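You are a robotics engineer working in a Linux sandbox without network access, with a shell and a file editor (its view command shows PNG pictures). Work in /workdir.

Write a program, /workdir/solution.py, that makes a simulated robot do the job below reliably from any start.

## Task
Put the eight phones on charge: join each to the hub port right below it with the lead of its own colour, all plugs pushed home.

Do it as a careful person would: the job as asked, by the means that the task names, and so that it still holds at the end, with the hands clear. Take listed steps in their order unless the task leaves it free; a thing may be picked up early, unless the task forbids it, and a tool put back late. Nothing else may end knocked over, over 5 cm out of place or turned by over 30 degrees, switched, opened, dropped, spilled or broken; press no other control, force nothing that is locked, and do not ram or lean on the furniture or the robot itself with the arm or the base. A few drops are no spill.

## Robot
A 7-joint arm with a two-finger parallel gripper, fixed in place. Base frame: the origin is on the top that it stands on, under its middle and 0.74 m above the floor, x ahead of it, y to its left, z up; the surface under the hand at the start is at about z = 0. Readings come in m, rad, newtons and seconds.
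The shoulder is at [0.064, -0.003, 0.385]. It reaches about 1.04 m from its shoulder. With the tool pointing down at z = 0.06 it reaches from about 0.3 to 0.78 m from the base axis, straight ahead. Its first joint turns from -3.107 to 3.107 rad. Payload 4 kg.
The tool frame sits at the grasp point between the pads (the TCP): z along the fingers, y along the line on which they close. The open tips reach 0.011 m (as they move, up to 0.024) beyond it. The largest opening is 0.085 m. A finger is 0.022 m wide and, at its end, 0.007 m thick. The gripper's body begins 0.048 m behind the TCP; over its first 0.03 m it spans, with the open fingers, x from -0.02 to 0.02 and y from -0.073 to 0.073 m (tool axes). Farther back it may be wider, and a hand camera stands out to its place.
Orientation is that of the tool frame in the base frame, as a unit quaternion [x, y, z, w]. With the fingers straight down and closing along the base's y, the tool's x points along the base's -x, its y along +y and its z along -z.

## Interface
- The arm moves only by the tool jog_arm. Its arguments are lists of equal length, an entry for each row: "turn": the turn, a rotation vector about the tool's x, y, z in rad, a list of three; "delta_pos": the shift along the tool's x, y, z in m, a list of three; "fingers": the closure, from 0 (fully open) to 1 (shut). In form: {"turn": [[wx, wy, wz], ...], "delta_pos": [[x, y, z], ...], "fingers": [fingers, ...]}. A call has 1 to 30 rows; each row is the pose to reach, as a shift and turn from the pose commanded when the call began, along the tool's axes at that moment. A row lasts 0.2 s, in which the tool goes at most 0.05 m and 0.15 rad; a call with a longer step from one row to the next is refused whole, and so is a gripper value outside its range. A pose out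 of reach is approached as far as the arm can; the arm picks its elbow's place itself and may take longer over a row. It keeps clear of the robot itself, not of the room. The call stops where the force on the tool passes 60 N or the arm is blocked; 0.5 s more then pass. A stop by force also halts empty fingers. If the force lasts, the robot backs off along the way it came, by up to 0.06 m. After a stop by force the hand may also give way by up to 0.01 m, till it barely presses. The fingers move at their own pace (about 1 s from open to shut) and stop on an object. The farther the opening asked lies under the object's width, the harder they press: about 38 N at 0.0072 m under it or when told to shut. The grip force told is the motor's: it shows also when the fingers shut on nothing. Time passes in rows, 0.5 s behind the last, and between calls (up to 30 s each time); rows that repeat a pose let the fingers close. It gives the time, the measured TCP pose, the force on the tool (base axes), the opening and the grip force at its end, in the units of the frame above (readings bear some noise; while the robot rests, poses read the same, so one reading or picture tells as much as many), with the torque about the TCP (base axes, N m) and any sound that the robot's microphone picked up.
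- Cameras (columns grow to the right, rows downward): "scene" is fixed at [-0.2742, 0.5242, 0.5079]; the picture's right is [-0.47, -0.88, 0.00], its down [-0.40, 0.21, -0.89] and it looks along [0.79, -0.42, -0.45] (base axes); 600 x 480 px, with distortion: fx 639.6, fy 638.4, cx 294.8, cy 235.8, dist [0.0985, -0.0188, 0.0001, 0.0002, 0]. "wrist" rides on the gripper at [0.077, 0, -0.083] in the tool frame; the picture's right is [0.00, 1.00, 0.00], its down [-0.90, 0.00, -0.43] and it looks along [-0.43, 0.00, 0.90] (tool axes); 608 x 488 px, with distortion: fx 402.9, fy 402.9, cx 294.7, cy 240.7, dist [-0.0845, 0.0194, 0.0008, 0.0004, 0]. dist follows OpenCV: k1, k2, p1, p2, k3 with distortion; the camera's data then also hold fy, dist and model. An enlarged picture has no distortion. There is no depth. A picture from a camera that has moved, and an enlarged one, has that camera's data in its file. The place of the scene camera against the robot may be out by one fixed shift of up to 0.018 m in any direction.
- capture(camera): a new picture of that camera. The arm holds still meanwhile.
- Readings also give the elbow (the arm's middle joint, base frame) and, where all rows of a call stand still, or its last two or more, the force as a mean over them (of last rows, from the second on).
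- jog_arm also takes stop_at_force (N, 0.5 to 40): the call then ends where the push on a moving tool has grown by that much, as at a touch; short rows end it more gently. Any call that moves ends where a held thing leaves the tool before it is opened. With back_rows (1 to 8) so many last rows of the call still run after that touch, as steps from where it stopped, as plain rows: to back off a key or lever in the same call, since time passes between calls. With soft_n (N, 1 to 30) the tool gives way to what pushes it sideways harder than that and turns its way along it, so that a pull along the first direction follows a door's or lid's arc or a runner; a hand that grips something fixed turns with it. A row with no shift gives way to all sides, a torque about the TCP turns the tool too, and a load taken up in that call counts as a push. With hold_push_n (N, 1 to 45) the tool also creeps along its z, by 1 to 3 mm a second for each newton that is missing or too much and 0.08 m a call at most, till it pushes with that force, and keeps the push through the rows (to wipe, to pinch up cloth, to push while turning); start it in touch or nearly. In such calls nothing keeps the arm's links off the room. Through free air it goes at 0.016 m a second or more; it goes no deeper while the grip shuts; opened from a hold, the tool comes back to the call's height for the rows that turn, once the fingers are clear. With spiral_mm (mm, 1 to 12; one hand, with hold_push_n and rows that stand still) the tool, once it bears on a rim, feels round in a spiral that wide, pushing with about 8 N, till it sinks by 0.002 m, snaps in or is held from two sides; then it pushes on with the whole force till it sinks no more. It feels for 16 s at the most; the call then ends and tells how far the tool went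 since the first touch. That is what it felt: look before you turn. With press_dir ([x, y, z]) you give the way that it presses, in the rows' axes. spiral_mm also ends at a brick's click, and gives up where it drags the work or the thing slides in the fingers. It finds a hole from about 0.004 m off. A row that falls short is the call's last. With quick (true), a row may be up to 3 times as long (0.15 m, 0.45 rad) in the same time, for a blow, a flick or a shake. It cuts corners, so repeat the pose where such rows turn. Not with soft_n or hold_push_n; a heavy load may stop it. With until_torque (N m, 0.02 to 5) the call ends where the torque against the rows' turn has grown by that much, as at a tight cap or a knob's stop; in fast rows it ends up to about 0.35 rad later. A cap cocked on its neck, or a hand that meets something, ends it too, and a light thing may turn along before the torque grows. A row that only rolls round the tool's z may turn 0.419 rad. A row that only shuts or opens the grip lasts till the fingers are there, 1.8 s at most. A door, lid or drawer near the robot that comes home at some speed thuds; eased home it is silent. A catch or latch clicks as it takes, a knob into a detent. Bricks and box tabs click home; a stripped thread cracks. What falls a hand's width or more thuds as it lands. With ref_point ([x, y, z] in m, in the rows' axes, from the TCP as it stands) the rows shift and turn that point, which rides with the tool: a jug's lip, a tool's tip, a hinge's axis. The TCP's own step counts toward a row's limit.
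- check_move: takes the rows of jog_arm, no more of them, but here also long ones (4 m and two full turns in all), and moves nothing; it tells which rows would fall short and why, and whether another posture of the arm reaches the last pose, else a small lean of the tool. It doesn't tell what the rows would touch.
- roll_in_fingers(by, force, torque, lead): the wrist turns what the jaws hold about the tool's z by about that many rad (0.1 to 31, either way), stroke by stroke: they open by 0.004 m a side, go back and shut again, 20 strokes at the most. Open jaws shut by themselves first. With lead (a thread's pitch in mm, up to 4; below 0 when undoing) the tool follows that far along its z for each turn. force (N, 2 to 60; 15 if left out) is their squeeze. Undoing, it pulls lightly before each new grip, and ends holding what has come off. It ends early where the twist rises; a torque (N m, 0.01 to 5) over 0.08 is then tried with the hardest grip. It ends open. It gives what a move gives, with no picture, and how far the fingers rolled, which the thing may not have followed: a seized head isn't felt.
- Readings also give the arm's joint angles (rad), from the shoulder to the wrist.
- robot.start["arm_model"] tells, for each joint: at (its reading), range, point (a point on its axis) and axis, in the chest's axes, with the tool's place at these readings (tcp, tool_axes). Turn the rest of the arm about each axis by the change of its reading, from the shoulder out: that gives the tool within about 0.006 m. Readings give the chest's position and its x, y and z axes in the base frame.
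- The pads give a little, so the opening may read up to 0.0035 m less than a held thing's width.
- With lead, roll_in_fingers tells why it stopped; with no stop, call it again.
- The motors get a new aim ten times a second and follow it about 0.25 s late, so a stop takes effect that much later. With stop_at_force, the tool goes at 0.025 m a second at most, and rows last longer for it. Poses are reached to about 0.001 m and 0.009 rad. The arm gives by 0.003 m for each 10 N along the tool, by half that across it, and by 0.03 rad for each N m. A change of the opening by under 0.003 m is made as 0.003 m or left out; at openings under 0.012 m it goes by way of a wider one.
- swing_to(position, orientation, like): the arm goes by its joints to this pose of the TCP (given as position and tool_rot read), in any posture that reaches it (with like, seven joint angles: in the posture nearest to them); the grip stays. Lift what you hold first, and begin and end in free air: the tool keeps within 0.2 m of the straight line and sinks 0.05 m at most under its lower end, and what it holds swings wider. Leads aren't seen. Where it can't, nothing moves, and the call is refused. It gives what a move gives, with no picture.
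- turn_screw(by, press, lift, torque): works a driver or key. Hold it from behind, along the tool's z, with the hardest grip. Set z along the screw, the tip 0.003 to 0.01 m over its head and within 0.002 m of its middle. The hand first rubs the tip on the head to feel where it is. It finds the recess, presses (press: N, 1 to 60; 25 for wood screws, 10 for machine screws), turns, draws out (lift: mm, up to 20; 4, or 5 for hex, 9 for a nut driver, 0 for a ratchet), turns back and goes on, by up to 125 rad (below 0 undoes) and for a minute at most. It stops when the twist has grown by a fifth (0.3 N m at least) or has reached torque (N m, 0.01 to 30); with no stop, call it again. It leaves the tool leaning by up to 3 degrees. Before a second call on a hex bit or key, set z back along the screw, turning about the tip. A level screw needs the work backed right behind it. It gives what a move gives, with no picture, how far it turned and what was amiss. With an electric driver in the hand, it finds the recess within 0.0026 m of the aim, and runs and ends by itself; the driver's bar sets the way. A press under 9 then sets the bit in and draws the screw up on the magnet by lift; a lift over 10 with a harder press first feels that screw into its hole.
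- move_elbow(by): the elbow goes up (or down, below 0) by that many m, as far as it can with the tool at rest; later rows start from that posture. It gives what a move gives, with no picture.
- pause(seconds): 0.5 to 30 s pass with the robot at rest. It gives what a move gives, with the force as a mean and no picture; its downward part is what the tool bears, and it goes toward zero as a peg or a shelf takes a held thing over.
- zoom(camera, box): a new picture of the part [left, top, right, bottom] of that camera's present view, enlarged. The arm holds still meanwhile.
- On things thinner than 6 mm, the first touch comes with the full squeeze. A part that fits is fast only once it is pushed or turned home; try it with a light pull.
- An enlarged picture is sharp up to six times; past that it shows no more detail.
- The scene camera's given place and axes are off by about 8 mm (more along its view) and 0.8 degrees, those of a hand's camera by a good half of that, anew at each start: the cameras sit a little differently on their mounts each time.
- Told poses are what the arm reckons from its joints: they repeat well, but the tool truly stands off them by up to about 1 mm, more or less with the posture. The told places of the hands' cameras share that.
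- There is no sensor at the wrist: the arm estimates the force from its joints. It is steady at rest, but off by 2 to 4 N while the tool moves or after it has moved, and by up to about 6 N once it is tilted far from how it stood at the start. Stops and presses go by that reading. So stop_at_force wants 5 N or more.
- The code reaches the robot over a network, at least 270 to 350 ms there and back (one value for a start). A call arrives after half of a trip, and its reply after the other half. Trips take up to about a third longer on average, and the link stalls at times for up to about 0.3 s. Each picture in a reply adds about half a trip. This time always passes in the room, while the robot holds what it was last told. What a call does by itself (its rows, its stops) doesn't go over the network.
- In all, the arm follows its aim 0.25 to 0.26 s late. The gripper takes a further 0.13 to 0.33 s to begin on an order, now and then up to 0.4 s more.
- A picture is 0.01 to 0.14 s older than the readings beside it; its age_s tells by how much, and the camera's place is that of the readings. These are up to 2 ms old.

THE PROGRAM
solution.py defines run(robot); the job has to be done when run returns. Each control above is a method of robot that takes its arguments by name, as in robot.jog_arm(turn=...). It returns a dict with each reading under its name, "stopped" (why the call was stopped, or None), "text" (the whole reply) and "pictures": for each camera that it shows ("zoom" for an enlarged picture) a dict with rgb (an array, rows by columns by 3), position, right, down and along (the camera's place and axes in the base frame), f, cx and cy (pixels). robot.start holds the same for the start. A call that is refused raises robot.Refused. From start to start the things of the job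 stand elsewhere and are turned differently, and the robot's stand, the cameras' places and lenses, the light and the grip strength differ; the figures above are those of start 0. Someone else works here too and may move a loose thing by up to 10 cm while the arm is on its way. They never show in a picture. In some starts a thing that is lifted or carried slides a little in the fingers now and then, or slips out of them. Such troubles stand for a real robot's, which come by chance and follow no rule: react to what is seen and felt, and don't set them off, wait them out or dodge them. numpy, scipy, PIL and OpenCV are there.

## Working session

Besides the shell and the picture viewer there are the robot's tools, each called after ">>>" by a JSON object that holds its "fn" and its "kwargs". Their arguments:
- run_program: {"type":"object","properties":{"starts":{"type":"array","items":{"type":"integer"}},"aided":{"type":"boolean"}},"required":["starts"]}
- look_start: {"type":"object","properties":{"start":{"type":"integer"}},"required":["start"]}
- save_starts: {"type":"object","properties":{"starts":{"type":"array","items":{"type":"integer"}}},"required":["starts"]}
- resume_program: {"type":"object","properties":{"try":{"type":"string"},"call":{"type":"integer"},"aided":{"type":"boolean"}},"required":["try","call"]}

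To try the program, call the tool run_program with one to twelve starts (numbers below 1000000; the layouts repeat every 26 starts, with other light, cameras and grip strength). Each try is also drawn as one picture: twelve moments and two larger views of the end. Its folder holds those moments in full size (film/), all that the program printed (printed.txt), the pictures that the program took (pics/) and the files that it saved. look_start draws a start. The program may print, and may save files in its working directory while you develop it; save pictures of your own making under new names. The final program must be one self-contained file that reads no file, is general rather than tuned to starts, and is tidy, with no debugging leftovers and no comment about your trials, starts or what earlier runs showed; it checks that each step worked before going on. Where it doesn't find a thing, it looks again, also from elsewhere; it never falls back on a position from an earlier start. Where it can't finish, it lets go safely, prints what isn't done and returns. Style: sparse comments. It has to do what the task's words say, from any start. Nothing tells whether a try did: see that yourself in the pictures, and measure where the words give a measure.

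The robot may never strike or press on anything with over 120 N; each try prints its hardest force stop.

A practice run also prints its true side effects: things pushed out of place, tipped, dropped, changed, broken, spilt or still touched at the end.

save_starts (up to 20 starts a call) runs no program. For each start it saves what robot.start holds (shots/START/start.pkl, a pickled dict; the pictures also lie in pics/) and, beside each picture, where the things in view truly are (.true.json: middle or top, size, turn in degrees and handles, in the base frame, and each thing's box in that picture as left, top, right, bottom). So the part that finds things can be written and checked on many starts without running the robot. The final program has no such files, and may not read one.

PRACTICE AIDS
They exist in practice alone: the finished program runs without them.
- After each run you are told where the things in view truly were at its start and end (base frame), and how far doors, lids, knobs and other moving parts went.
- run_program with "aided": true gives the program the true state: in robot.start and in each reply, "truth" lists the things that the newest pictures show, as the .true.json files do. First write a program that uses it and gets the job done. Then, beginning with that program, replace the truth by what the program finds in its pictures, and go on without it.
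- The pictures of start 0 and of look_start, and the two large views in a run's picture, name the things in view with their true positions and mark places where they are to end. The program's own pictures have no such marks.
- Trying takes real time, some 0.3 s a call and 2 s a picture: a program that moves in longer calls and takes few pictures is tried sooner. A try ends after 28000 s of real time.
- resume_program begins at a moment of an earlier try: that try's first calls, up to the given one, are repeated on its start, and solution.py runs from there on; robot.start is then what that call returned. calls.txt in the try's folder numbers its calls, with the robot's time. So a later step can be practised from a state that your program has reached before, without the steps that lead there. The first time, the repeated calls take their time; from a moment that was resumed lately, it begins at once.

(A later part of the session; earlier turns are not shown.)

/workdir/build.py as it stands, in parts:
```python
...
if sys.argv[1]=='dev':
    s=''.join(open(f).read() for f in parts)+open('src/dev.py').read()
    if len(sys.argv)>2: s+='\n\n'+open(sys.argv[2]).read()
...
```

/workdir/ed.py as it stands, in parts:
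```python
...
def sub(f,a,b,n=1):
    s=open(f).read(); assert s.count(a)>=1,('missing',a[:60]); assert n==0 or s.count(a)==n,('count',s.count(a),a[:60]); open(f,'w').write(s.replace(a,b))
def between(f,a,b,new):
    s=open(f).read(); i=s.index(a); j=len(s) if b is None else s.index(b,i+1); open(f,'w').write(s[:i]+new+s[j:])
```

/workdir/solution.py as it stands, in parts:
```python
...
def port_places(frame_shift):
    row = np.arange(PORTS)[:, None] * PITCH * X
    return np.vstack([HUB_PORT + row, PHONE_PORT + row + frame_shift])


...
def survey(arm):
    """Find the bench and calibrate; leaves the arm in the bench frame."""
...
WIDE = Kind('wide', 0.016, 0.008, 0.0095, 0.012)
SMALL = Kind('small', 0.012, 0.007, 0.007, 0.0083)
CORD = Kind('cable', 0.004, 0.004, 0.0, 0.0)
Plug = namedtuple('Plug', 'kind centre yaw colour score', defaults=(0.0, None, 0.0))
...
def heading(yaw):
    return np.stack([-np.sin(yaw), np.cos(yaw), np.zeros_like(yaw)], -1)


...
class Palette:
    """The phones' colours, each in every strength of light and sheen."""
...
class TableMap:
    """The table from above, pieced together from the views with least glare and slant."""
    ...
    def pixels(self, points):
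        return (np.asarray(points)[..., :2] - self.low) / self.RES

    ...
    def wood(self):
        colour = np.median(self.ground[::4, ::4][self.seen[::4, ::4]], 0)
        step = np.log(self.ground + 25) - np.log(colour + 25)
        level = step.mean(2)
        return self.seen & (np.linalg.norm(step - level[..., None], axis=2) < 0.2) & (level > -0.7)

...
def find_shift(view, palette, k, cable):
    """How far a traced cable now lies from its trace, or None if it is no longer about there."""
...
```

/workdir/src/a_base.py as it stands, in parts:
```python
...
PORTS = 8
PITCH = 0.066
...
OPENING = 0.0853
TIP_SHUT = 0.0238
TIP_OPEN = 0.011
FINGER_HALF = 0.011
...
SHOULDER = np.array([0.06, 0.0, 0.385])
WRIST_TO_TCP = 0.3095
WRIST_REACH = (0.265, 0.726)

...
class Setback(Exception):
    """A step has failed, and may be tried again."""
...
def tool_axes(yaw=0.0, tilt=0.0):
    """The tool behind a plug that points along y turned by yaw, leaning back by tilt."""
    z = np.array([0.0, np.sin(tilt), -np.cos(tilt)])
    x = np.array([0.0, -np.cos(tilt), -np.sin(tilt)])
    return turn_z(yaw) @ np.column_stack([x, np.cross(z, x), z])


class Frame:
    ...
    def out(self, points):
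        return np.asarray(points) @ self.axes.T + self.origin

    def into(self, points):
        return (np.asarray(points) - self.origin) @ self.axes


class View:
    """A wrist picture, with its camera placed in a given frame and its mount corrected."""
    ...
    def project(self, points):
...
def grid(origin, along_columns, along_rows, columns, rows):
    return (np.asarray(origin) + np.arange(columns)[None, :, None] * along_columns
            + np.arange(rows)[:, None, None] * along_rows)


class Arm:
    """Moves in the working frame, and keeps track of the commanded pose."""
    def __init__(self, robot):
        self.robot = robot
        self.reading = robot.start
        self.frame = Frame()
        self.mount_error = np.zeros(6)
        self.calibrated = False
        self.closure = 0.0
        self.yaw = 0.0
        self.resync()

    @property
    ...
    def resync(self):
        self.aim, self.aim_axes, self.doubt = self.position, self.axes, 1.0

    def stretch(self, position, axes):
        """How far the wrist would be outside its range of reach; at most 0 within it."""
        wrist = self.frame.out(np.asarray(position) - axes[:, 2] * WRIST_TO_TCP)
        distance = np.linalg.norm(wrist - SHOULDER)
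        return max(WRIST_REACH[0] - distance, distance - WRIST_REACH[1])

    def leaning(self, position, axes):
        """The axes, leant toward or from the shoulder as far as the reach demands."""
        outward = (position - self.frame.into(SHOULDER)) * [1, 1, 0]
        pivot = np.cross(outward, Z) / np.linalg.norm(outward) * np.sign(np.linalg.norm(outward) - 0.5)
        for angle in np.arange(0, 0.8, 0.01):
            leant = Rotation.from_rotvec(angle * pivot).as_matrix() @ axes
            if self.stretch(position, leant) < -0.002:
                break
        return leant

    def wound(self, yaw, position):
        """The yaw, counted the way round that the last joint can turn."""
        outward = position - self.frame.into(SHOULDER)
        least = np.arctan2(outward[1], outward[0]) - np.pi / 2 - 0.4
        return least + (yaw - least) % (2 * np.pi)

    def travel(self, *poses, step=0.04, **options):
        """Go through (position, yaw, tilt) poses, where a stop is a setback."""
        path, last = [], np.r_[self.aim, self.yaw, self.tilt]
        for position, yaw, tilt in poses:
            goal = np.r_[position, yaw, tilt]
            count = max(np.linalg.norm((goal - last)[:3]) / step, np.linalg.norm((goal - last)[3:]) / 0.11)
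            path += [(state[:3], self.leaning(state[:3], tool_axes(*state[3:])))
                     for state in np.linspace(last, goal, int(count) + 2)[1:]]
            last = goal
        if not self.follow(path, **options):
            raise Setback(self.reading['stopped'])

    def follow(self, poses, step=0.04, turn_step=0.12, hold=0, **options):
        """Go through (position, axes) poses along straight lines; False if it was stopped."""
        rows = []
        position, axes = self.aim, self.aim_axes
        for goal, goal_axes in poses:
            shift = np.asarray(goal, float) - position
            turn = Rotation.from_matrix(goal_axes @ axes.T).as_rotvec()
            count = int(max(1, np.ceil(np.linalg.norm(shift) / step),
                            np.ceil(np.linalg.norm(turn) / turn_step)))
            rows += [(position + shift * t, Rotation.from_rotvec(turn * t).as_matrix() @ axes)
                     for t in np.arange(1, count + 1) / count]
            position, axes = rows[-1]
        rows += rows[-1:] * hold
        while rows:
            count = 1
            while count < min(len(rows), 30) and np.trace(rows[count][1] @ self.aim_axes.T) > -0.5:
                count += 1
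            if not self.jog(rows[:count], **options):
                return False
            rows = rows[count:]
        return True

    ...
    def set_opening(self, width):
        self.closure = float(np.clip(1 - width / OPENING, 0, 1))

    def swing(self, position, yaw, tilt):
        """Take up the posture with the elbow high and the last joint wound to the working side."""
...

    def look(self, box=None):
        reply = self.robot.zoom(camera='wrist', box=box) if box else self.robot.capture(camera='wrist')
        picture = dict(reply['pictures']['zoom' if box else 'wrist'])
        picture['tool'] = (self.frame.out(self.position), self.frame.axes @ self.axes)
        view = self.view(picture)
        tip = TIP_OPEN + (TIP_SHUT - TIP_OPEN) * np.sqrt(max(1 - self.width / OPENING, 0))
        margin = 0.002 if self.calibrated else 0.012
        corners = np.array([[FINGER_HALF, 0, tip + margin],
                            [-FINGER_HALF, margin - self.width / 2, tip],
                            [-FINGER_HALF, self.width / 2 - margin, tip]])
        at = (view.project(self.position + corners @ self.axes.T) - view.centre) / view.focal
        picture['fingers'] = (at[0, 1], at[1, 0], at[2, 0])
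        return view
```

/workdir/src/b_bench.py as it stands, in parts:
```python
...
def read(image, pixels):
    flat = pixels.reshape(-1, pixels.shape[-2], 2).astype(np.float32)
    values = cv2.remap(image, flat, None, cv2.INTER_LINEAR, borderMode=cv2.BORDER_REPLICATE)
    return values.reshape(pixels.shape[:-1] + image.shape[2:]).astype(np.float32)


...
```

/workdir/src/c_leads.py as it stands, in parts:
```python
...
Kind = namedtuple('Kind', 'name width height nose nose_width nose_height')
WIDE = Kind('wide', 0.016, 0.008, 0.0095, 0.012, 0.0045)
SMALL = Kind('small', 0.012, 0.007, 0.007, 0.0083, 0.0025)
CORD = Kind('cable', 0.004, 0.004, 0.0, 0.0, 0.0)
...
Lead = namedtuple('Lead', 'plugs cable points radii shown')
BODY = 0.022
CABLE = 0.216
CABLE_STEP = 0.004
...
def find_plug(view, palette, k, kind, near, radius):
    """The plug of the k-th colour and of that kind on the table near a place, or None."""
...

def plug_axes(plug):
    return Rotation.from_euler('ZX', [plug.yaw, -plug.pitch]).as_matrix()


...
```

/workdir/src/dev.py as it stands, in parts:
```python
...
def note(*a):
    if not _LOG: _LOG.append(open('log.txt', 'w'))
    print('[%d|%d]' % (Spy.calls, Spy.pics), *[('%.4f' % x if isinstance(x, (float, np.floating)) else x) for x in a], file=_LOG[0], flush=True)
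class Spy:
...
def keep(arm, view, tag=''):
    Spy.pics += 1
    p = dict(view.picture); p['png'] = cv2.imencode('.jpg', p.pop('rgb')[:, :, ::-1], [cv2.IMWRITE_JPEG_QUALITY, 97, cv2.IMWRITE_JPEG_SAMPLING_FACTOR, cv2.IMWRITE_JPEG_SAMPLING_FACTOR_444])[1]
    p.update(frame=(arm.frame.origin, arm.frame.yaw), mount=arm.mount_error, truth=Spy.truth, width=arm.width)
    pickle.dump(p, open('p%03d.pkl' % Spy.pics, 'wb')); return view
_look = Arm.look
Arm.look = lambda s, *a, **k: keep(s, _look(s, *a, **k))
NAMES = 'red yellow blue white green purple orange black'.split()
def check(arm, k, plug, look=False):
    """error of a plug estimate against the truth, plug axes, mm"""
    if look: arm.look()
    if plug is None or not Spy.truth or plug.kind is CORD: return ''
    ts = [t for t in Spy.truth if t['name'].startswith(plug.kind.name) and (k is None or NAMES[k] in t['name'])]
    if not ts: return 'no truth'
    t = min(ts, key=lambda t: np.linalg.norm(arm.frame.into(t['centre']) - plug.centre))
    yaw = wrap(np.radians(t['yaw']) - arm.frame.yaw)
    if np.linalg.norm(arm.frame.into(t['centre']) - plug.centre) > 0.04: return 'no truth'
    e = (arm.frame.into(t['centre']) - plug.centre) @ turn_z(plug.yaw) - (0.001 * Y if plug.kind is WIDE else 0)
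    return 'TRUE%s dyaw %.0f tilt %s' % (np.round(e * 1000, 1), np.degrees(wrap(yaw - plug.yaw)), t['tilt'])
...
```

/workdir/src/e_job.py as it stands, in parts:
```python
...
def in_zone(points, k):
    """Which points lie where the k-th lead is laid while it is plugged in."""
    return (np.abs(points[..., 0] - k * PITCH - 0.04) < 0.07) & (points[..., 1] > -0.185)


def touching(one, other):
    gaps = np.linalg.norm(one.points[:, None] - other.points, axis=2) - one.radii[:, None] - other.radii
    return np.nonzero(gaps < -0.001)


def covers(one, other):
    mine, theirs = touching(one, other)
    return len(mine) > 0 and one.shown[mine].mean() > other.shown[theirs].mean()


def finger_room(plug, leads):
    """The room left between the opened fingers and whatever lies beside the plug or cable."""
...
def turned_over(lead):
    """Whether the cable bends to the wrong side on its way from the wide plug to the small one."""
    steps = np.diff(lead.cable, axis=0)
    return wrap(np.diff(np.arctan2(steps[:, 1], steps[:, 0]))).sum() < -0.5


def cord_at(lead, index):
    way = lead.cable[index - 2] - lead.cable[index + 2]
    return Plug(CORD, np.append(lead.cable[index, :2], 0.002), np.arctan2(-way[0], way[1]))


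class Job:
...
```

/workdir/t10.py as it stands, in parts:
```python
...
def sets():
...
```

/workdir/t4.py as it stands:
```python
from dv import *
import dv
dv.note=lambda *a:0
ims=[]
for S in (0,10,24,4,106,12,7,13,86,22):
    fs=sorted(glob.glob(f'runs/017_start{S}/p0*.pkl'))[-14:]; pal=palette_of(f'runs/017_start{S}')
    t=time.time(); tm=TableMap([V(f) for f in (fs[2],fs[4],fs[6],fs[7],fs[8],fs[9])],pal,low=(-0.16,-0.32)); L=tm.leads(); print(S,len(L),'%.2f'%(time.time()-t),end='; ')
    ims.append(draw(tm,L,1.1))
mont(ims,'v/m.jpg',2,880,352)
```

```bash
cd /workdir && cat ed.py && python3 - <<'EOF'
from ed import *
f='src/c_leads.py'
sub(f,"WIDE = Kind('wide', 0.016, 0.008, 0.0095, 0.012, 0.0045)","WIDE = Kind('wide', 0.016, 0.008, 0.0085, 0.012, 0.0045)")
sub(f,"SMALL = Kind('small', 0.012, 0.007, 0.007, 0.0083, 0.0025)","SMALL = Kind('small', 0.012, 0.007, 0.006, 0.0082, 0.003)")
sub(f,"BODY = 0.022\n","BODY = 0.0215\n")
between(f,"def plug_axes(plug):",None,'''# Measuring a plug in enlarged pictures

def plug_axes(plug):
    return Rotation.from_euler('ZX', [plug.yaw, -plug.pitch]).as_matrix()


def silhouette(kind, eye):
    """Points on a plug's silhouette, their outward directions, and which are not on the metal nose."""
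    edges = [([0, -BODY / 2 - back, 0], Y, side * X, 0.0024, True)
             for side in (-1, 1) for back in (0.004, 0.0055, 0.007)]
    for middle, size, radius, painted in (
            (np.zeros(3), [kind.width, BODY, kind.height], 0.0012, True),
            ((BODY + kind.nose) / 2 * Y, [kind.nose_width, kind.nose, kind.nose_height], 0.0, False)):
        half = np.array(size) / 2
        for signs in np.array(list(np.ndindex(3, 3, 3))) - 1:
            if np.abs(signs).sum() == 2 and (signs * (eye - middle) > half).sum() == 1:
                along = 1.0 - np.abs(signs)
                reach = half @ along - 0.001
                edges += [(middle + signs * (half - radius) + t * along, along, signs, radius, painted)
                          for t in np.linspace(-reach, reach, int(reach / 0.0009) + 1)]
    points, along, side, radius, painted = map(np.array, zip(*edges))
    outward = np.cross(along, eye - points)
    outward *= np.sign((outward * side).sum(1))[:, None] / np.linalg.norm(outward, axis=1)[:, None]
    behind_boot = (np.abs(points[:, 1] + BODY / 2) < 0.002) & (np.abs(points[:, 0]) < 0.004)
    behind_body = np.abs(points[:, 1] - BODY / 2 - 0.0012) < 0.0015
    shown = ~(behind_boot | behind_body)
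    return (points + radius[:, None] * outward)[shown], outward[shown], painted[shown]


class Closeup:
    """An enlarged view, for matching the silhouette of a plug of the k-th colour."""

    def __init__(self, view, palette, k):
        rgb = cv2.GaussianBlur(view.rgb.astype(np.float32), (0, 0), 1.2)
        likeness = palette.likeness(rgb, k, np.median(rgb[::8, ::8], (0, 1)))
        self.view, self.layers = view, np.dstack([np.sqrt(rgb), likeness]).astype(np.float32)

    def match(self, kind, centres, axes, blur, with_nose=True):
        """A score for each of many poses that lie close together."""
        view = self.view
        points, outward, painted = silhouette(kind, (view.origin - centres[0]) @ axes[0])
        at = view.project(centres[:, None] + points @ axes.transpose(0, 2, 1))
        step = view.project(centres[0] + (points + blur * outward) @ axes[0].T) - at[0]
        change = read(self.layers, at - step) - read(self.layers, at + step)
        edge = np.linalg.norm(change[..., :3], axis=2)
        return (edge / (edge + 0.8) + 0.5 * painted * change[..., 3])[:, painted | with_nose].mean(1)


def fit_pose(closeups, plug):
    """Fit the place and attitude of a plug that rests on the table, by ever narrower sampling."""
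    random, kind = np.random.default_rng(0), plug.kind
    feet = np.array([[0, -BODY / 2, -kind.height / 2], [0, BODY / 2, -kind.height / 2],
                     [0, BODY / 2 + kind.nose, -kind.nose_height / 2]])
    centre, attitude = plug.centre + 0.0005 * Z, plug_axes(plug._replace(pitch=0.08))
    spread = np.diag([0.0015, 0.003, 0.0012, 0.13, 0.06, 0.08])
    for blur in (0.0015, 0.0012, 0.001, 0.0007, 0.0005, 0.0004, 0.0003, 0.0003):
        moves = np.vstack([np.zeros(6), random.standard_normal((round(blur * 1.5e6), 6)) @ spread])
        centres = centre + moves[:, :3] @ attitude.T
        axes = attitude @ Rotation.from_rotvec(moves[:, 3:]).as_matrix()
        score = np.mean([closeup.match(kind, centres, axes, blur) for closeup in closeups], 0)
        lowest = centres[:, 2] + (axes[:, 2] @ feet.T).min(1)
        best = moves[np.argsort(score - 40 * np.minimum(np.abs(lowest), 0.002))[-len(moves) // 16:]]
        move, spread = best.mean(0), 1.15 * np.linalg.cholesky(np.cov(best.T)).T
        centre, attitude = centre + attitude @ move[:3], attitude @ Rotation.from_rotvec(move[3:]).as_matrix()
    yaw, lift, _ = Rotation.from_matrix(attitude).as_euler('ZXY')
    centre[2] = max(centre[2] - 0.001, -(feet @ attitude[2]).min())
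    return plug._replace(centre=centre, yaw=float(yaw), pitch=-float(lift), score=float(score.max()))


def standoff(closeup, seated):
    """How far a plug stands out from its seat in a port, or None if the port is empty."""
    shifts = np.mgrid[-0.001:0.001:9j, 0.001:-0.009:41j, 0:0:1j].reshape(3, -1).T
    score = closeup.match(seated.kind, seated.centre + shifts, np.eye(3)[None], 0.0004, with_nose=False)
    note('standoff', seated.kind.name, round(float(score.max()), 2), round(float(np.median(score)), 2), shifts[score.argmax()] * 1000)
    return -shifts[score.argmax(), 1] if score.max() > 0.5 else None
''')
EOF
cat > t13.py <<'EOF'
from t10 import *
for use in ((1,2),(0,1),(0,2)):
    E=[]; S=[]
    for s,n,k,kind,c,vs,pal,tr,ts in sets():
        p=find_plug(vs[0],pal,k,kind,c,0.02)
        if p is None: print(s,n,'not found'); continue
        r=np.random.default_rng(n); p=p._replace(centre=p.centre+r.normal(size=3)*[.0012,.002,0],yaw=p.yaw+r.normal()*.06)
        t0=time.time(); q=fit_pose([Closeup(vs[i],pal,k) for i in use],p); t0=time.time()-t0; S.append(q.score)
        if tr: E.append(np.r_[(q.centre-tr.centre)*1000,np.degrees(q.yaw-tr.yaw),np.degrees(q.pitch-tr.pitch)])
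    E=np.array(E); print(use,E.mean(0),E.std(0),np.abs(E).max(0),t0,np.round(sorted(S)[:5],2))
EOF
python3 t13.py; python3 t4.py 2>&1 | tail -12
```

```text
import re
def sub(f,a,b,n=1):
    s=open(f).read(); assert s.count(a)>=1,('missing',a[:60]); assert n==0 or s.count(a)==n,('count',s.count(a),a[:60]); open(f,'w').write(s.replace(a,b))
def between(f,a,b,new):
    s=open(f).read(); i=s.index(a); j=len(s) if b is None else s.index(b,i+1); open(f,'w').write(s[:i]+new+s[j:])
(1, 2) [-0.2285  0.7723 -0.0698 -0.1017  0.0601] [0.4687 0.3696 0.3477 0.2552 0.5371] [1.4409 1.6939 0.7677 0.431  1.2056] 0.2023487091064453 [0.66 0.9  0.9  0.91 0.91]
(0, 1) [-0.1455  0.7561 -0.1236 -0.1805 -0.0125] [0.5213 0.4205 0.3221 0.2961 0.504 ] [1.4379 1.6294 0.7399 0.841  1.1691] 0.17914891242980957 [0.61 0.75 0.75 0.76 0.77]
(0, 2) [-0.0218  0.6608  0.0991  0.5306  0.8868] [0.4277 0.3618 0.421  0.4543 1.0014] [1.2117 1.4029 1.2268 1.3812 2.8187] 0.19513201713562012 [0.62 0.78 0.79 0.79 0.8 ]
0 8 1.61; 10 8 1.74; 24 8 1.99; 4 8 1.78; 106 8 1.55; 12 8 1.62; 7 8 1.58; 13 8 1.75; 86 8 1.91; 22 8 1.21; 
```

```bash
cd /workdir && python3 - <<'EOF'
from ed import *
f='src/a_base.py'
between(f,"    def leaning(self","    def wound(",'''    def within_reach(self, position, axes):
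        """The pose, leant about the fingertips toward or from the shoulder as far as the reach demands."""
        outward = (position - self.frame.into(SHOULDER)) * [1, 1, 0]
        pivot = np.cross(outward, Z) / np.linalg.norm(outward) * np.sign(np.linalg.norm(outward) - 0.5)
        for angle in np.arange(0, 0.8, 0.004):
            leant = Rotation.from_rotvec(angle * pivot).as_matrix() @ axes
            shifted = position + 0.02 * (axes - leant)[:, 2]
            if self.stretch(shifted, leant) < 0:
                break
        return shifted, leant

''')
sub(f,'''            path += [(state[:3], self.leaning(state[:3], tool_axes(*state[3:])))
                     for state in np.linspace(last, goal, int(count) + 2)[1:]]
''','''            path += [(state[:3], tool_axes(*state[3:])) for state in np.linspace(last, goal, int(count) + 2)[1:]]
''')
sub(f,'''        for goal, goal_axes in poses:
            shift = np.asarray(goal, float) - position
''','''        for pose in poses:
            goal, goal_axes = self.within_reach(*pose)
            shift = goal - position
''')
sub(f,"WRIST_REACH = (0.265, 0.726)","WRIST_REACH = (0.267, 0.725)")
sub(f,"        self.yaw = 0.0\n        self.resync()","        self.yaw = 0.0\n        self.picture = None\n        self.resync()")
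between(f,"    def look(self",None,'''    def look(self):
        picture = self.picture = dict(self.robot.capture(camera='wrist')['pictures']['wrist'])
        picture['tool'] = (self.frame.out(self.position), self.frame.axes @ self.axes)
        view = self.view(picture)
        tip = TIP_OPEN + (TIP_SHUT - TIP_OPEN) * np.sqrt(max(1 - self.width / OPENING, 0))
        margin = 0.002 if self.calibrated else 0.012
        corners = np.array([[FINGER_HALF, 0, tip + margin],
                            [-FINGER_HALF, margin - self.width / 2, tip],
                            [-FINGER_HALF, self.width / 2 - margin, tip]])
        at = (view.project(self.position + corners @ self.axes.T) - view.centre) / view.focal
        picture['fingers'] = (at[0, 1], at[1, 0], at[2, 0])
        return view

    def zoom(self, point):
        """An enlarged picture of what lies around a point, aimed by way of the last plain picture."""
        origin, axes = self.picture['tool']
        view = View(self.picture, Frame(), self.mount_error)
        point = origin + axes @ ((point - self.position) @ self.axes)
        size = np.array(view.rgb.shape[1::-1])
        half = size * min(0.026 / np.linalg.norm(point - view.origin), 0.4)
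        middle = np.clip(view.project(point), half, size - half)
        box = np.round(np.r_[middle - half, middle + half]).astype(int).tolist()
        return self.view(self.robot.zoom(camera='wrist', box=box)['pictures']['zoom'])
''')
f='src/dev.py'
sub(f,"Arm.look = lambda s, *a, **k: keep(s, _look(s, *a, **k))","Arm.look = lambda s, *a, **k: keep(s, _look(s, *a, **k))\n_zoom = Arm.zoom\nArm.zoom = lambda s, *a, **k: keep(s, _zoom(s, *a, **k))")
sub(f,"- (0.001 * Y if plug.kind is WIDE else 0)","- (0.00025 * Y if plug.kind is WIDE else -0.001 * Y)")
sub(f,"    if look: arm.look()\n","    if look and Spy.truth: arm.look()\n")
EOF
cat > src/d_hand.py <<'EOF'


# Taking, laying down and plugging in

SLACK = 0.007
TILTS = np.arange(-0.5, 0.66, 0.05)
LAY_PATH = np.array([[0.015, -0.02, 0.22], [0.015, -0.02, 0.16], [0.015, -0.05, 0.14],
                     [0.015, -0.13, 0.07], [0.015, -0.1, 0.02], [0.0, 0.0, 0.0]])


def seat(kind, port):
    return Plug(kind, port - BODY / 2 * Y)


def grip_point(plug, tilt):
    """Where the TCP stands when the very tips of the pads hold the plug by its sides."""
    tip = [0, 0.004 * np.sin(tilt) - 0.0035, 0.001 + FINGER_HALF * abs(np.sin(tilt)) - plug.kind.height / 2]
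    return plug.centre + plug_axes(plug) @ (tip - TIP_SHUT * tool_axes(0, tilt)[:, 2])


def obstacles(plugged):
    """Points on the hub, on the rack and round the plugs in their ports, with what lies under them."""
    section = [(-0.001, 0.01), (-0.001, 0.056), (0.053, 0.056), (0.053, 0.1), (0.12, 0.11)]
    points = [grid([-0.045, y, z], 0.01 * X, 0, 56, 1)[0] for start, end in zip(section, section[1:])
              for y, z in np.linspace(start, end, 8)]
    for plug in plugged:
        corner = plug.centre + [-plug.kind.width / 2 - 0.002, -0.024, 0.005]
        points += [grid(corner + side * (plug.kind.width + 0.004) * X, 0.008 * Y, -0.009 * Z, 5, 4).reshape(-1, 3)
                   for side in (0, 1)]
    return np.vstack(points)


def collides(plug, tilt, points):
    """Whether the hand or its camera would touch any of the points while it grips the plug."""
    x, y, z = ((points - grip_point(plug, tilt)) @ tool_axes(plug.yaw, tilt - plug.pitch)).T
    jaw = (plug.kind.width + SLACK) / 2
    levels = [-0.08, -0.048, -0.025, -0.012, 0.004, 0.024]
    depth = np.interp(z, levels, [0.035, 0.02, 0.015, 0.012, 0.011, 0.011], right=0)
    width = np.interp(z, levels, [0.068, 0.06, jaw + 0.036, jaw + 0.018, jaw + 0.012, jaw + 0.008])
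    camera = (z < -0.06) & (np.abs(x - 0.05) < 0.05) & (np.abs(y) < 0.045)
    return bool((camera | ((np.abs(x) < depth) & (np.abs(y) < width))).any())


class Hand:
    def __init__(self, arm, palette):
        self.arm, self.palette = arm, palette
        self.held, self.tilt = None, 0.0
        self.obstacles = obstacles([])

    def strain(self, plug, tilt):
        return self.arm.stretch(grip_point(plug, tilt), tool_axes(plug.yaw, tilt - plug.pitch))

    def can_hold(self, plug, tilt):
        return self.strain(plug, tilt) < 0.015 and not collides(plug, tilt, self.obstacles)

    def best_tilt(self, *plugs):
        """The most comfortable tilt at which the hand can hold every one of these, or None."""
        def discomfort(tilt):
            return abs(tilt - 0.15) + 12 * sum(max(self.strain(plug, tilt) + 0.025, 0) for plug in plugs)

        return next((tilt for tilt in sorted(TILTS, key=discomfort)
                     if all(self.can_hold(plug, tilt) for plug in plugs)), None)

    def tilt_for(self, *plugs):
        tilt = self.best_tilt(*plugs)
        if tilt is None:
            raise Setback('the hand cannot get at it')
        return tilt

    def pose(self, centre, yaw=0.0):
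        """The tool's pose that puts the held thing there, level."""
        return grip_point(Plug(self.held, centre, yaw), self.tilt), self.arm.wound(yaw, centre), self.tilt

    def rise(self, height, **options):
        arm = self.arm
        if arm.aim[2] < height - 0.005:
            arm.travel((np.append(arm.aim[:2], height), arm.yaw, arm.tilt), **options)

    def go(self, spot, yaw, tilt):
        """Move the empty hand, high above everything if it has far to go."""
        arm = self.arm
        if np.linalg.norm((arm.aim - spot)[:2]) > 0.12 or abs(arm.yaw - yaw) > 0.6:
            self.rise(0.15)
            arm.travel((np.append(spot[:2], max(spot[2], 0.15)), yaw, tilt), (spot, yaw, tilt))
        else:
            arm.travel((spot, yaw, tilt))

    def hover(self, plug, tilt):
        """Stand over a plug, so that the camera sees it from behind."""
        yaw = self.arm.wound(plug.yaw, plug.centre)
        self.go(plug.centre + 0.115 * Z + (0.018 - 0.07 * tilt) * heading(yaw), yaw, tilt)

    def take(self, k, plug, goal):
        """Measure a plug on the table from beside and behind, and grip it as its goal requires."""
        arm = self.arm
        arm.set_opening(0.05)
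        yaw = arm.wound(plug.yaw, plug.centre)
        spots = [plug.centre + 0.135 * Z + side * heading(yaw + np.pi / 2) for side in (-0.1, 0.1)]
        self.go(min(spots, key=lambda s: max(arm.stretch(s, tool_axes(yaw, 0.15)), -0.02) + 0.01 * s[1]), yaw, 0.15)
        seen = find_plug(arm.look(), self.palette, k, plug.kind, plug.centre, 0.015)
        if seen is None:
            raise Setback('the plug is no longer there')
        closeups = [Closeup(arm.zoom(seen.centre), self.palette, k)]
        self.hover(seen, self.tilt_for(seen, goal))
        closeups.append(Closeup(arm.zoom(seen.centre), self.palette, k))
        plug = fit_pose(closeups, seen)
        note('close', k, plug.kind.name, plug.centre - k * PITCH * X, 'yaw %.0f pitch %.0f score %.2f %.2f' % (np.degrees(plug.yaw), np.degrees(plug.pitch), seen.score, plug.score), check(arm, k, plug))
        if plug.score < 0.68:
            raise Setback('the plug does not show clearly')
        self.grip(plug, self.tilt_for(plug, goal))
        return plug

    def take_cord(self, k, cord, cable, tilt):
        self.arm.set_opening(0.05)
        self.hover(cord, tilt)
        shift = find_shift(self.arm.look(), self.palette, k, cable)
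        if shift is None:
            raise Setback('the lead is no longer there')
        self.grip(cord._replace(centre=cord.centre + shift), tilt)

    def take_from_port(self, plug):
        tilt = self.tilt_for(plug)
        self.arm.set_opening(0.05)
        self.hover(plug, tilt)
        self.grip(plug, tilt)

    def grip(self, plug, tilt):
        arm = self.arm
        point, attitude = grip_point(plug, tilt), (arm.wound(plug.yaw, plug.centre), tilt - plug.pitch)
        arm.set_opening(max(plug.kind.width + SLACK, 0.013))
        arm.travel((point + 0.06 * Z, *attitude), (point + 0.018 * Z, *attitude), step=0.02)
        arm.travel((point, *attitude), step=0.005, stop_at_force=12)
        if np.linalg.norm(arm.position - point) > 0.003:
            raise Setback('the hand did not get there')
        arm.set_opening(0)
        arm.move(arm.aim, hold=3, loaded=True)
        note('grip', plug.kind.name, arm.width, 'tilt %.2f strain %.3f' % (tilt, self.strain(plug, tilt)), arm.force, (arm.position - point) * 1000, np.round(arm.reading['joint angles'], 1))
        if plug.kind is not CORD and abs(arm.width - plug.kind.width) > 0.0015:
            raise Setback('the plug is not square in the fingers')
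        self.held, self.tilt = plug.kind, tilt

    def release(self):
        arm = self.arm
        self.held = None
        arm.set_opening(max(arm.width + SLACK, 0.013))
        arm.move(arm.aim, hold=3, loaded=True)
        arm.resync()
        arm.move(np.append(arm.aim[:2], max(arm.aim[2] + 0.04, 0.13)), step=0.02)

    def set_down(self):
        arm = self.arm
        height = grip_point(Plug(self.held, self.held.height / 2 * Z), self.tilt)[2] + 0.001
        arm.move(np.append(arm.aim[:2], height), step=0.006, stop_at_force=8, loaded=True)
        self.release()

    def let_go(self):
        """After a setback, put down in front of the hub whatever is still held."""
        arm = self.arm
        if self.held is None or arm.width < 0.0005:
            return self.release()
        arm.move(np.array([arm.aim[0], min(arm.aim[1], -0.06), arm.aim[2]]), step=0.01, stop_at_force=20, loaded=True)
        self.set_down()

    def carry(self, centre, yaw):
        """Bring a hanging lead to a place, keeping well back from the hub on the way."""
        arm = self.arm
        goal, yaw, tilt = self.pose(centre, yaw)
        back = [np.array([x, min(y, -0.13), z]) for x, y, z in (arm.aim, goal)]
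        arm.travel((back[0], arm.yaw, tilt), (back[1], yaw, tilt), (goal, yaw, tilt), step=0.03)

    def lay_at_hub(self, goal, path=LAY_PATH):
        """Let the lead hang from its wide plug, then lay it down as a U on the way to the port."""
        first, *rest = goal.centre - 0.025 * Y + path
        self.rise(0.27, step=0.025)
        self.carry(first, 0.0)
        self.arm.travel(*map(self.pose, rest), step=0.015)

    def lift_to_port(self, plug, goal):
        """Bring a plug from the table nearby to the front of its port."""
        front = goal.centre - 0.028 * Y + 0.002 * Z
        risen = np.array([0.8 * plug.centre[0] + 0.2 * front[0], plug.centre[1] - 0.005, front[2]])
        self.arm.travel(self.pose(plug.centre + 0.025 * Z - 0.005 * Y, plug.yaw),
                        self.pose(risen, plug.yaw / 2), self.pose(front), step=0.015)

    def drag(self, cord, shift):
        self.arm.travel(*[self.pose(cord.centre + 0.008 * Z + share * shift, cord.yaw) for share in (0, 1)], step=0.015)
        self.set_down()

    def move_by_bend(self, spot):
        """Let a lead hang from its bend, and lay it down with the bend at the spot."""
        yaw = spot.yaw + np.pi / 2
        self.rise(0.2, step=0.02)
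        self.carry(spot.out([0, 0.12, 0.18]), yaw)
        path = ([0, 0.12, 0.14], [0, 0.08, 0.115], [0, 0.02, 0.06], [0, 0, 0.02])
        self.arm.travel(*[self.pose(spot.out(point), yaw) for point in path], step=0.015)
        self.set_down()

    def push(self, home):
        """Push the held plug straight at its port; True if it went in."""
        arm = self.arm
        rest, snapped = arm.force, False
        for depth in (-0.002, 0.002, 0.0055, 0.009, 0.012, 0.015):
            if not arm.move(home + depth * Y, step=0.003, hold=1, loaded=True):
                raise Setback(arm.reading['stopped'])
            snapped |= 'snap' in arm.reading['text']
            push, short = (rest - arm.force)[1], (home - arm.position)[1]
            note('  push', depth, round(push, 1), round(short * 1000, 1), snapped)
            if push > (15 if snapped or short > self.held.nose - 0.002 else 22):
                break
        arm.move(arm.aim + (arm.force - rest) * [0.0003, 0.0005, 0.0003], hold=1, loaded=True)
        return snapped or short < 0.002

    def insert(self, goal):
        """Plug in the held plug; after a miss, feel for the port above and below."""
        arm = self.arm
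        back = (self.held.nose + 0.004) * Y
        for offset in (0.0, 0.0025, -0.0025):
            home = grip_point(goal, self.tilt) + offset * Z
            for _ in range(2):
                arm.travel((home - back, 0.0, self.tilt), step=0.006, hold=1)
            note('before', check(arm, None, Plug(self.held, arm.position - grip_point(Plug(self.held, np.zeros(3)), self.tilt)), look=True))
            if self.push(home):
                return True
            arm.move(home - back, step=0.004, loaded=True)
        return False
EOF
python3 - <<'EOF'
from ed import *
f='src/e_job.py'
between(f,"SCANS = (","SCANS = (\n" if False else "def in_zone",'''FLUSH = 0.0017
SCANS = (
    [(x, y, 0.25) for x, y in ((0.12, -0.37), (0.06, -0.22), (0.24, -0.22), (0.42, -0.22), (0.37, -0.37))],
    [(x, y, 0.19) for y, way in ((-0.4, -1), (-0.27, 1), (-0.14, -1)) for x in (0.02, 0.17, 0.32, 0.47)[::way]],
)


''')
between(f,"class Job:",None,'''class Job:
    def __init__(self, arm):
        self.arm = arm
        phone_ports, colours = survey(arm)
        self.seats = {(k, kind): seat(kind, ports[k]) for k in range(PORTS)
                      for kind, ports in ((WIDE, port_places(0)), (SMALL, phone_ports))}
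        self.palette = Palette(colours)
        self.hand = Hand(arm, self.palette)
        self.standoffs = {}

    def pending(self, k):
        return [kind for kind in (WIDE, SMALL) if self.standoffs.get((k, kind), np.inf) > FLUSH]

    def plugged(self, k):
        return [kind for kind in (WIDE, SMALL) if (k, kind) in self.standoffs]

    def inspect(self, k):
        """See how far the plugs stand out from the k-th pair of ports."""
        arm = self.arm
        arm.set_opening(OPENING)
        self.hand.go(np.array([k * PITCH - 0.04, 0.03, 0.16]), 0.0, 0.15)
        for kind in (WIDE, SMALL):
            goal = self.seats[k, kind]
            self.standoffs[k, kind] = standoff(Closeup(arm.zoom(goal.centre), self.palette, k), goal)
        self.standoffs = {key: out for key, out in self.standoffs.items() if out is not None}
        self.hand.obstacles = obstacles([self.seats[key] for key in self.standoffs if key[0] != k])
        note('inspect', k, [round(self.standoffs.get((k, kind), -1) * 1000, 1) for kind in (WIDE, SMALL)])

    def scan(self):
        """Map the table, from more places if a loose lead does not show whole."""
        arm = self.arm
        loose = [k for k in range(PORTS) if not self.plugged(k)]
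        self.hand.rise(0.22)
        arm.set_opening(OPENING)
        views, leads = [], {}
        for places in SCANS:
            for place in np.array(places):
                if not views:
                    arm.swing(place, 0.0, 0.15)
                arm.travel((place, 0.0, 0.15))
                views.append(arm.look())
            table = TableMap(views, self.palette)
            for k, lead in table.leads().items():
                if k in loose and (k not in leads or len(leads[k].plugs) < max(len(lead.plugs), 2)):
                    leads[k] = lead
            note('scan', {k: len(lead.plugs) for k, lead in leads.items()}, picture(table, leads))
            if all(k in leads and len(leads[k].plugs) == 2 for k in loose):
                break
        return table, leads

    def free_spot(self, k, now, table, leads, tilt):
        """Where the k-th lead can wait for its turn, as a frame at its bend, and whether to drag it there."""
        taken = (~table.wood()).astype(np.uint8)
        for j, lead in leads.items():
            for pixel, radius in zip(table.pixels(lead.points), lead.radii):
                if j != k:
                    cv2.circle(taken, pixel.astype(int), int(radius / table.RES) + 2, 1, -1)
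        room = cv2.distanceTransform(1 - taken, cv2.DIST_L2, 3) * table.RES
        shape = grid([-0.032, 0, 0], 0.016 * X, 0.014 * Y, 5, 11).reshape(-1, 3)
        lead = leads[k]
        start = lead.cable[len(lead.cable) // 2] * [1, 1, 0]
        trails = len(lead.plugs) == 2 and not turned_over(lead) and all(abs(p.yaw) < 0.8 for p in lead.plugs.values())
        options = []
        for yaw in (0.0, np.pi / 2):
            for bend in grid([0.06, -0.43, 0], 0.02 * X, 0.02 * Y, 23, 11).reshape(-1, 3):
                spot, shift = Frame(bend, yaw), bend - start
                points = spot.out(shape)
                crowding = np.mean(np.maximum(1 - read(room, table.pixels(points)) / 0.025, 0) ** 2)
                cost = crowding + sum(in_zone(points, j).any() for j in range(now, k + 1))
                options.append((cost + 0.3 + 0.01 * yaw + 0.02 * abs(bend[0] - 0.25), spot, False))
                if trails and not yaw and abs(shift[0]) < -0.7 * shift[1] - 0.03:
                    way = read(room, table.pixels(np.linspace(start, bend, 30)))
                    options.append((cost + 2 * np.mean(way < 0.012) + 0.5 * abs(shift[0]) - 0.1 * shift[1], spot, True))
        for _, spot, dragged in sorted(options, key=lambda option: option[0]):
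            wide = Plug(WIDE, spot.out([-0.02, 0.12, 0.004]), spot.yaw)
            if (self.hand.can_hold(Plug(CORD, spot.origin + 0.002 * Z, spot.yaw + np.pi / 2), tilt)
                    and self.hand.best_tilt(wide, self.seats[k, WIDE]) is not None):
                return spot, dragged
        raise Setback('there is no room to put a lead aside')

    def park(self, k, now, table, leads):
        """Take a lead by its cable, as near to the middle as there is room, and put it aside."""
        hand, lead = self.hand, leads[k]
        middle = len(lead.cable) // 2
        cords = {i: cord_at(lead, middle + i) for i in range(-20, 21)}
        order = sorted(cords, key=lambda i: abs(i) + 4000 * max(0.003 - finger_room(cords[i], leads), 0))
        cord = next((cords[i] for i in order if hand.best_tilt(cords[i]) is not None), cords[0])
        tilt = hand.tilt_for(cord)
        spot, dragged = self.free_spot(k, now, table, leads, tilt)
        note('park', k, 'drag' if dragged else 'lift', order[0], cord.centre, spot.origin, spot.yaw)
        hand.take_cord(k, cord, lead.cable, tilt)
        if dragged:
            hand.drag(cord, (spot.origin - lead.cable[middle]) * [1, 1, 0])
        else:
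            hand.move_by_bend(spot)

    def tilt_beside(self, k, plug):
        """The tilt for bringing a plug to its port past the lead's other, seated plug; or None."""
        hand, others = self.hand, self.hand.obstacles
        hand.obstacles = np.vstack([others, obstacles([self.seats[k, WIDE if plug.kind is SMALL else SMALL]])])
        tilt = hand.best_tilt(plug, self.seats[k, plug.kind])
        hand.obstacles = others
        return tilt

    def first_plug(self, k):
        """Clear the way for the k-th lead, or else plug it into the hub."""
        hand, goal = self.hand, self.seats[k, WIDE]
        table, leads = self.scan()
        if k not in leads:
            raise Setback('its lead is not to be seen')
        first = next((j for j in leads if j != k and in_zone(leads[j].points, k).any()), k)
        for _ in leads:
            first = next((j for j in leads if j != first and covers(leads[j], leads[first])), first)
        wide, small = leads[k].plugs.get(WIDE), leads[k].plugs.get(SMALL)
        if (first != k or wide is None or turned_over(leads[k]) or finger_room(wide, leads) < 0.001
                or hand.best_tilt(wide, goal) is None):
            return self.park(first, k, table, leads)
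        wide = hand.take(k, wide, goal)
        if (small and np.linalg.norm((wide.centre - goal.centre)[:2]) < 0.06 and abs(wide.yaw) < 0.5
                and self.tilt_beside(k, small) is not None):
            hand.lift_to_port(wide, goal)
        else:
            hand.lay_at_hub(goal)
        self.plug_in(k)

    def second_plug(self, k, kind):
        """Plug in the free end of a lead; if that cannot be got at, pull the other end out again."""
        arm, hand, goal = self.arm, self.hand, self.seats[k, kind]
        near = np.array([k * PITCH + 0.05, -0.075, 0.0])
        arm.set_opening(OPENING)
        for offset, yaw in (([-0.02, -0.04, 0.16], 0.0), ([0.02, -0.12, 0.17], 0.2), ([-0.06, -0.02, 0.15], -0.3)):
            hand.go(near + offset, yaw, 0.1)
            plug = find_plug(arm.look(), self.palette, k, kind, near, 0.12)
            if plug:
                break
        if plug and self.tilt_beside(k, plug) is not None:
            hand.obstacles = obstacles([self.seats[key] for key in self.standoffs])
            hand.lift_to_port(hand.take(k, plug, goal), goal)
            return self.plug_in(k)
        note('EV unplug', plug and (plug.centre - k * PITCH * X, round(plug.yaw, 2)))
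        self.take_plugged(k, self.plugged(k)[0])
        hand.let_go()
        self.inspect(k)

    def take_plugged(self, k, kind):
        goal = self.seats[k, kind]
        self.hand.take_from_port(goal._replace(centre=goal.centre - self.standoffs[k, kind] * Y))

    def plug_in(self, k):
        hand = self.hand
        if not hand.insert(self.seats[k, hand.held]):
            raise Setback('the plug did not go in')
        hand.release()
        self.inspect(k)

    def press_home(self, k, kind):
        note('EV press')
        self.take_plugged(k, kind)
        self.hand.push(grip_point(self.seats[k, kind], self.hand.tilt))
        self.hand.release()
        self.inspect(k)

    def connect(self, k):
        """Work on the k-th lead until both its plugs are seen to be home, or setbacks abound."""
        setbacks, doubt = 0, True
        for _ in range(24):
            try:
                if doubt:
                    self.inspect(k)
                doubt, pending = False, self.pending(k)
                if not pending or setbacks > 7:
                    return
                if pending[0] in self.plugged(k):
                    self.press_home(k, pending[0])
                elif self.plugged(k):
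                    self.second_plug(k, pending[0])
                else:
                    self.first_plug(k)
            except (Setback, self.arm.robot.Refused) as setback:
                note('SETBACK', k, setback)
                setbacks, doubt = setbacks + 1, True
                self.hand.let_go()

    def work(self):
        """Go round the phones until a whole round finds nothing to do."""
        for _ in range(3):
            for k in range(PORTS):
                note('=== port', k, self.arm.reading['clock'])
                self.connect(k)
            for k in reversed(range(PORTS)):
                self.inspect(k)
            if not any(map(self.pending, range(PORTS))):
                return


def run(robot):
    arm, job = Arm(robot), None
    try:
        job = Job(arm)
        job.work()
    except (Trouble, Setback, robot.Refused) as trouble:
        print('Stopped:', trouble)
        if job:
            job.hand.let_go()
    arm.move(np.append(arm.aim[:2], max(arm.aim[2], 0.25)))
    undone = [k + 1 for k in range(PORTS) if not job or job.pending(k)]
    print(f'Not on charge: the phones at ports {undone}.' if undone else 'All phones are on charge.')
''')
EOF
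cat build.py; cat > m6.py <<'EOF'
PATHS = {
 'A': [[.015, 0, .22], [.015, 0, .16], [.015, -.03, .14], [.015, -.11, .07], [.015, -.09, .02], [0, 0, 0]],
 'D': [[.015, -.025, .22], [.015, -.025, .16], [.015, -.055, .14], [.015, -.135, .07], [.015, -.11, .02], [0, 0, 0]],
 'E': [[0, -.025, .22], [0, -.025, .16], [0, -.055, .14], [0, -.135, .07], [0, -.11, .02], [0, 0, 0]],
 'B': [[.02, 0, .22], [.02, 0, .19], [.02, -.06, .155], [.02, -.13, .08], [.015, -.11, .02], [0, 0, 0]],
 'F': [[.02, -.02, .22], [.02, -.02, .19], [.005, -.08, .155], [-.015, -.14, .08], [-.015, -.11, .02], [0, 0, 0]],
}
def run(robot):
    arm = Arm(robot); job = Job(arm); hand = job.hand
    for k in (0, 7): job.inspect(k)
    table, leads = job.scan()
    names = list(PATHS); seed = int(abs(robot.start['position'][0]) * 1e4) % 5
    order = sorted(leads, key=lambda k: -leads[k].points[:, 1].min())
    xs = sorted([0.07, 0.16, 0.25, 0.34, 0.43], reverse=False)
    n = 0
    for k in order:
        if n == 5: break
        if WIDE not in leads[k].plugs or finger_room(leads[k].plugs[WIDE], leads) < 0.001 or any(len(touching(leads[k], leads[j])[0]) for j in leads if j != k): continue
        try:
            name = names[(n + seed) % 5]; goal = Plug(WIDE, np.array([xs[n], -0.26, 0.032]))
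            hand.take(k, leads[k].plugs[WIDE], goal); n += 1
            hand.lay_at_hub(goal, np.array(PATHS[name])); arm.travel(hand.pose(goal.centre), step=0.01); hand.set_down()
            near = goal.centre * [1, 1, 0] + [0.05, -0.07, 0]
            arm.set_opening(OPENING); hand.go(near + [-0.02, -0.04, 0.18], 0.0, 0.1)
            p = find_plug(arm.look(), job.palette, k, SMALL, near, 0.12)
            note('LAND', name, k, *(np.round(np.r_[(p.centre - goal.centre)[:2] * 1000 - [0, 11], np.degrees(p.yaw)]).astype(int) if p else ['none']))
        except (Setback, robot.Refused) as e:
            note('SETBACK', k, e); hand.let_go()
EOF
python3 build.py dev m6.py && python3 -m pyflakes solution.py 2>/dev/null | head
```

```text
import sys,glob,re,ast
# usage: build.py dev [mainfile] | final
parts=sorted(glob.glob('src/[a-z]_*.py'))
if sys.argv[1]=='dev':
    s=''.join(open(f).read() for f in parts)+open('src/dev.py').read()
    if len(sys.argv)>2: s+='\n\n'+open(sys.argv[2]).read()
    s+='''

_run = run
def run(robot):
    try: _run(Spy(robot))
    except BaseException as e:
        note(traceback.format_exc()); print('CRASH', repr(e)[:200])
'''
else:
    s=''.join(open(f).read() for f in parts)
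    lines=s.split('\n'); drop=set()
    for n in ast.walk(ast.parse(s)):
        if isinstance(n,ast.Expr) and isinstance(n.value,ast.Call) and getattr(n.value.func,'id','')=='note':
            drop|=set(range(n.lineno-1,n.end_lineno))
    s='\n'.join(l for i,l in enumerate(lines) if i not in drop)
    assert 'note(' not in s
compile(s,'solution.py','exec')
open('solution.py','w').write(s); print(len(s.split('\n')),'lines')
1441 lines
```

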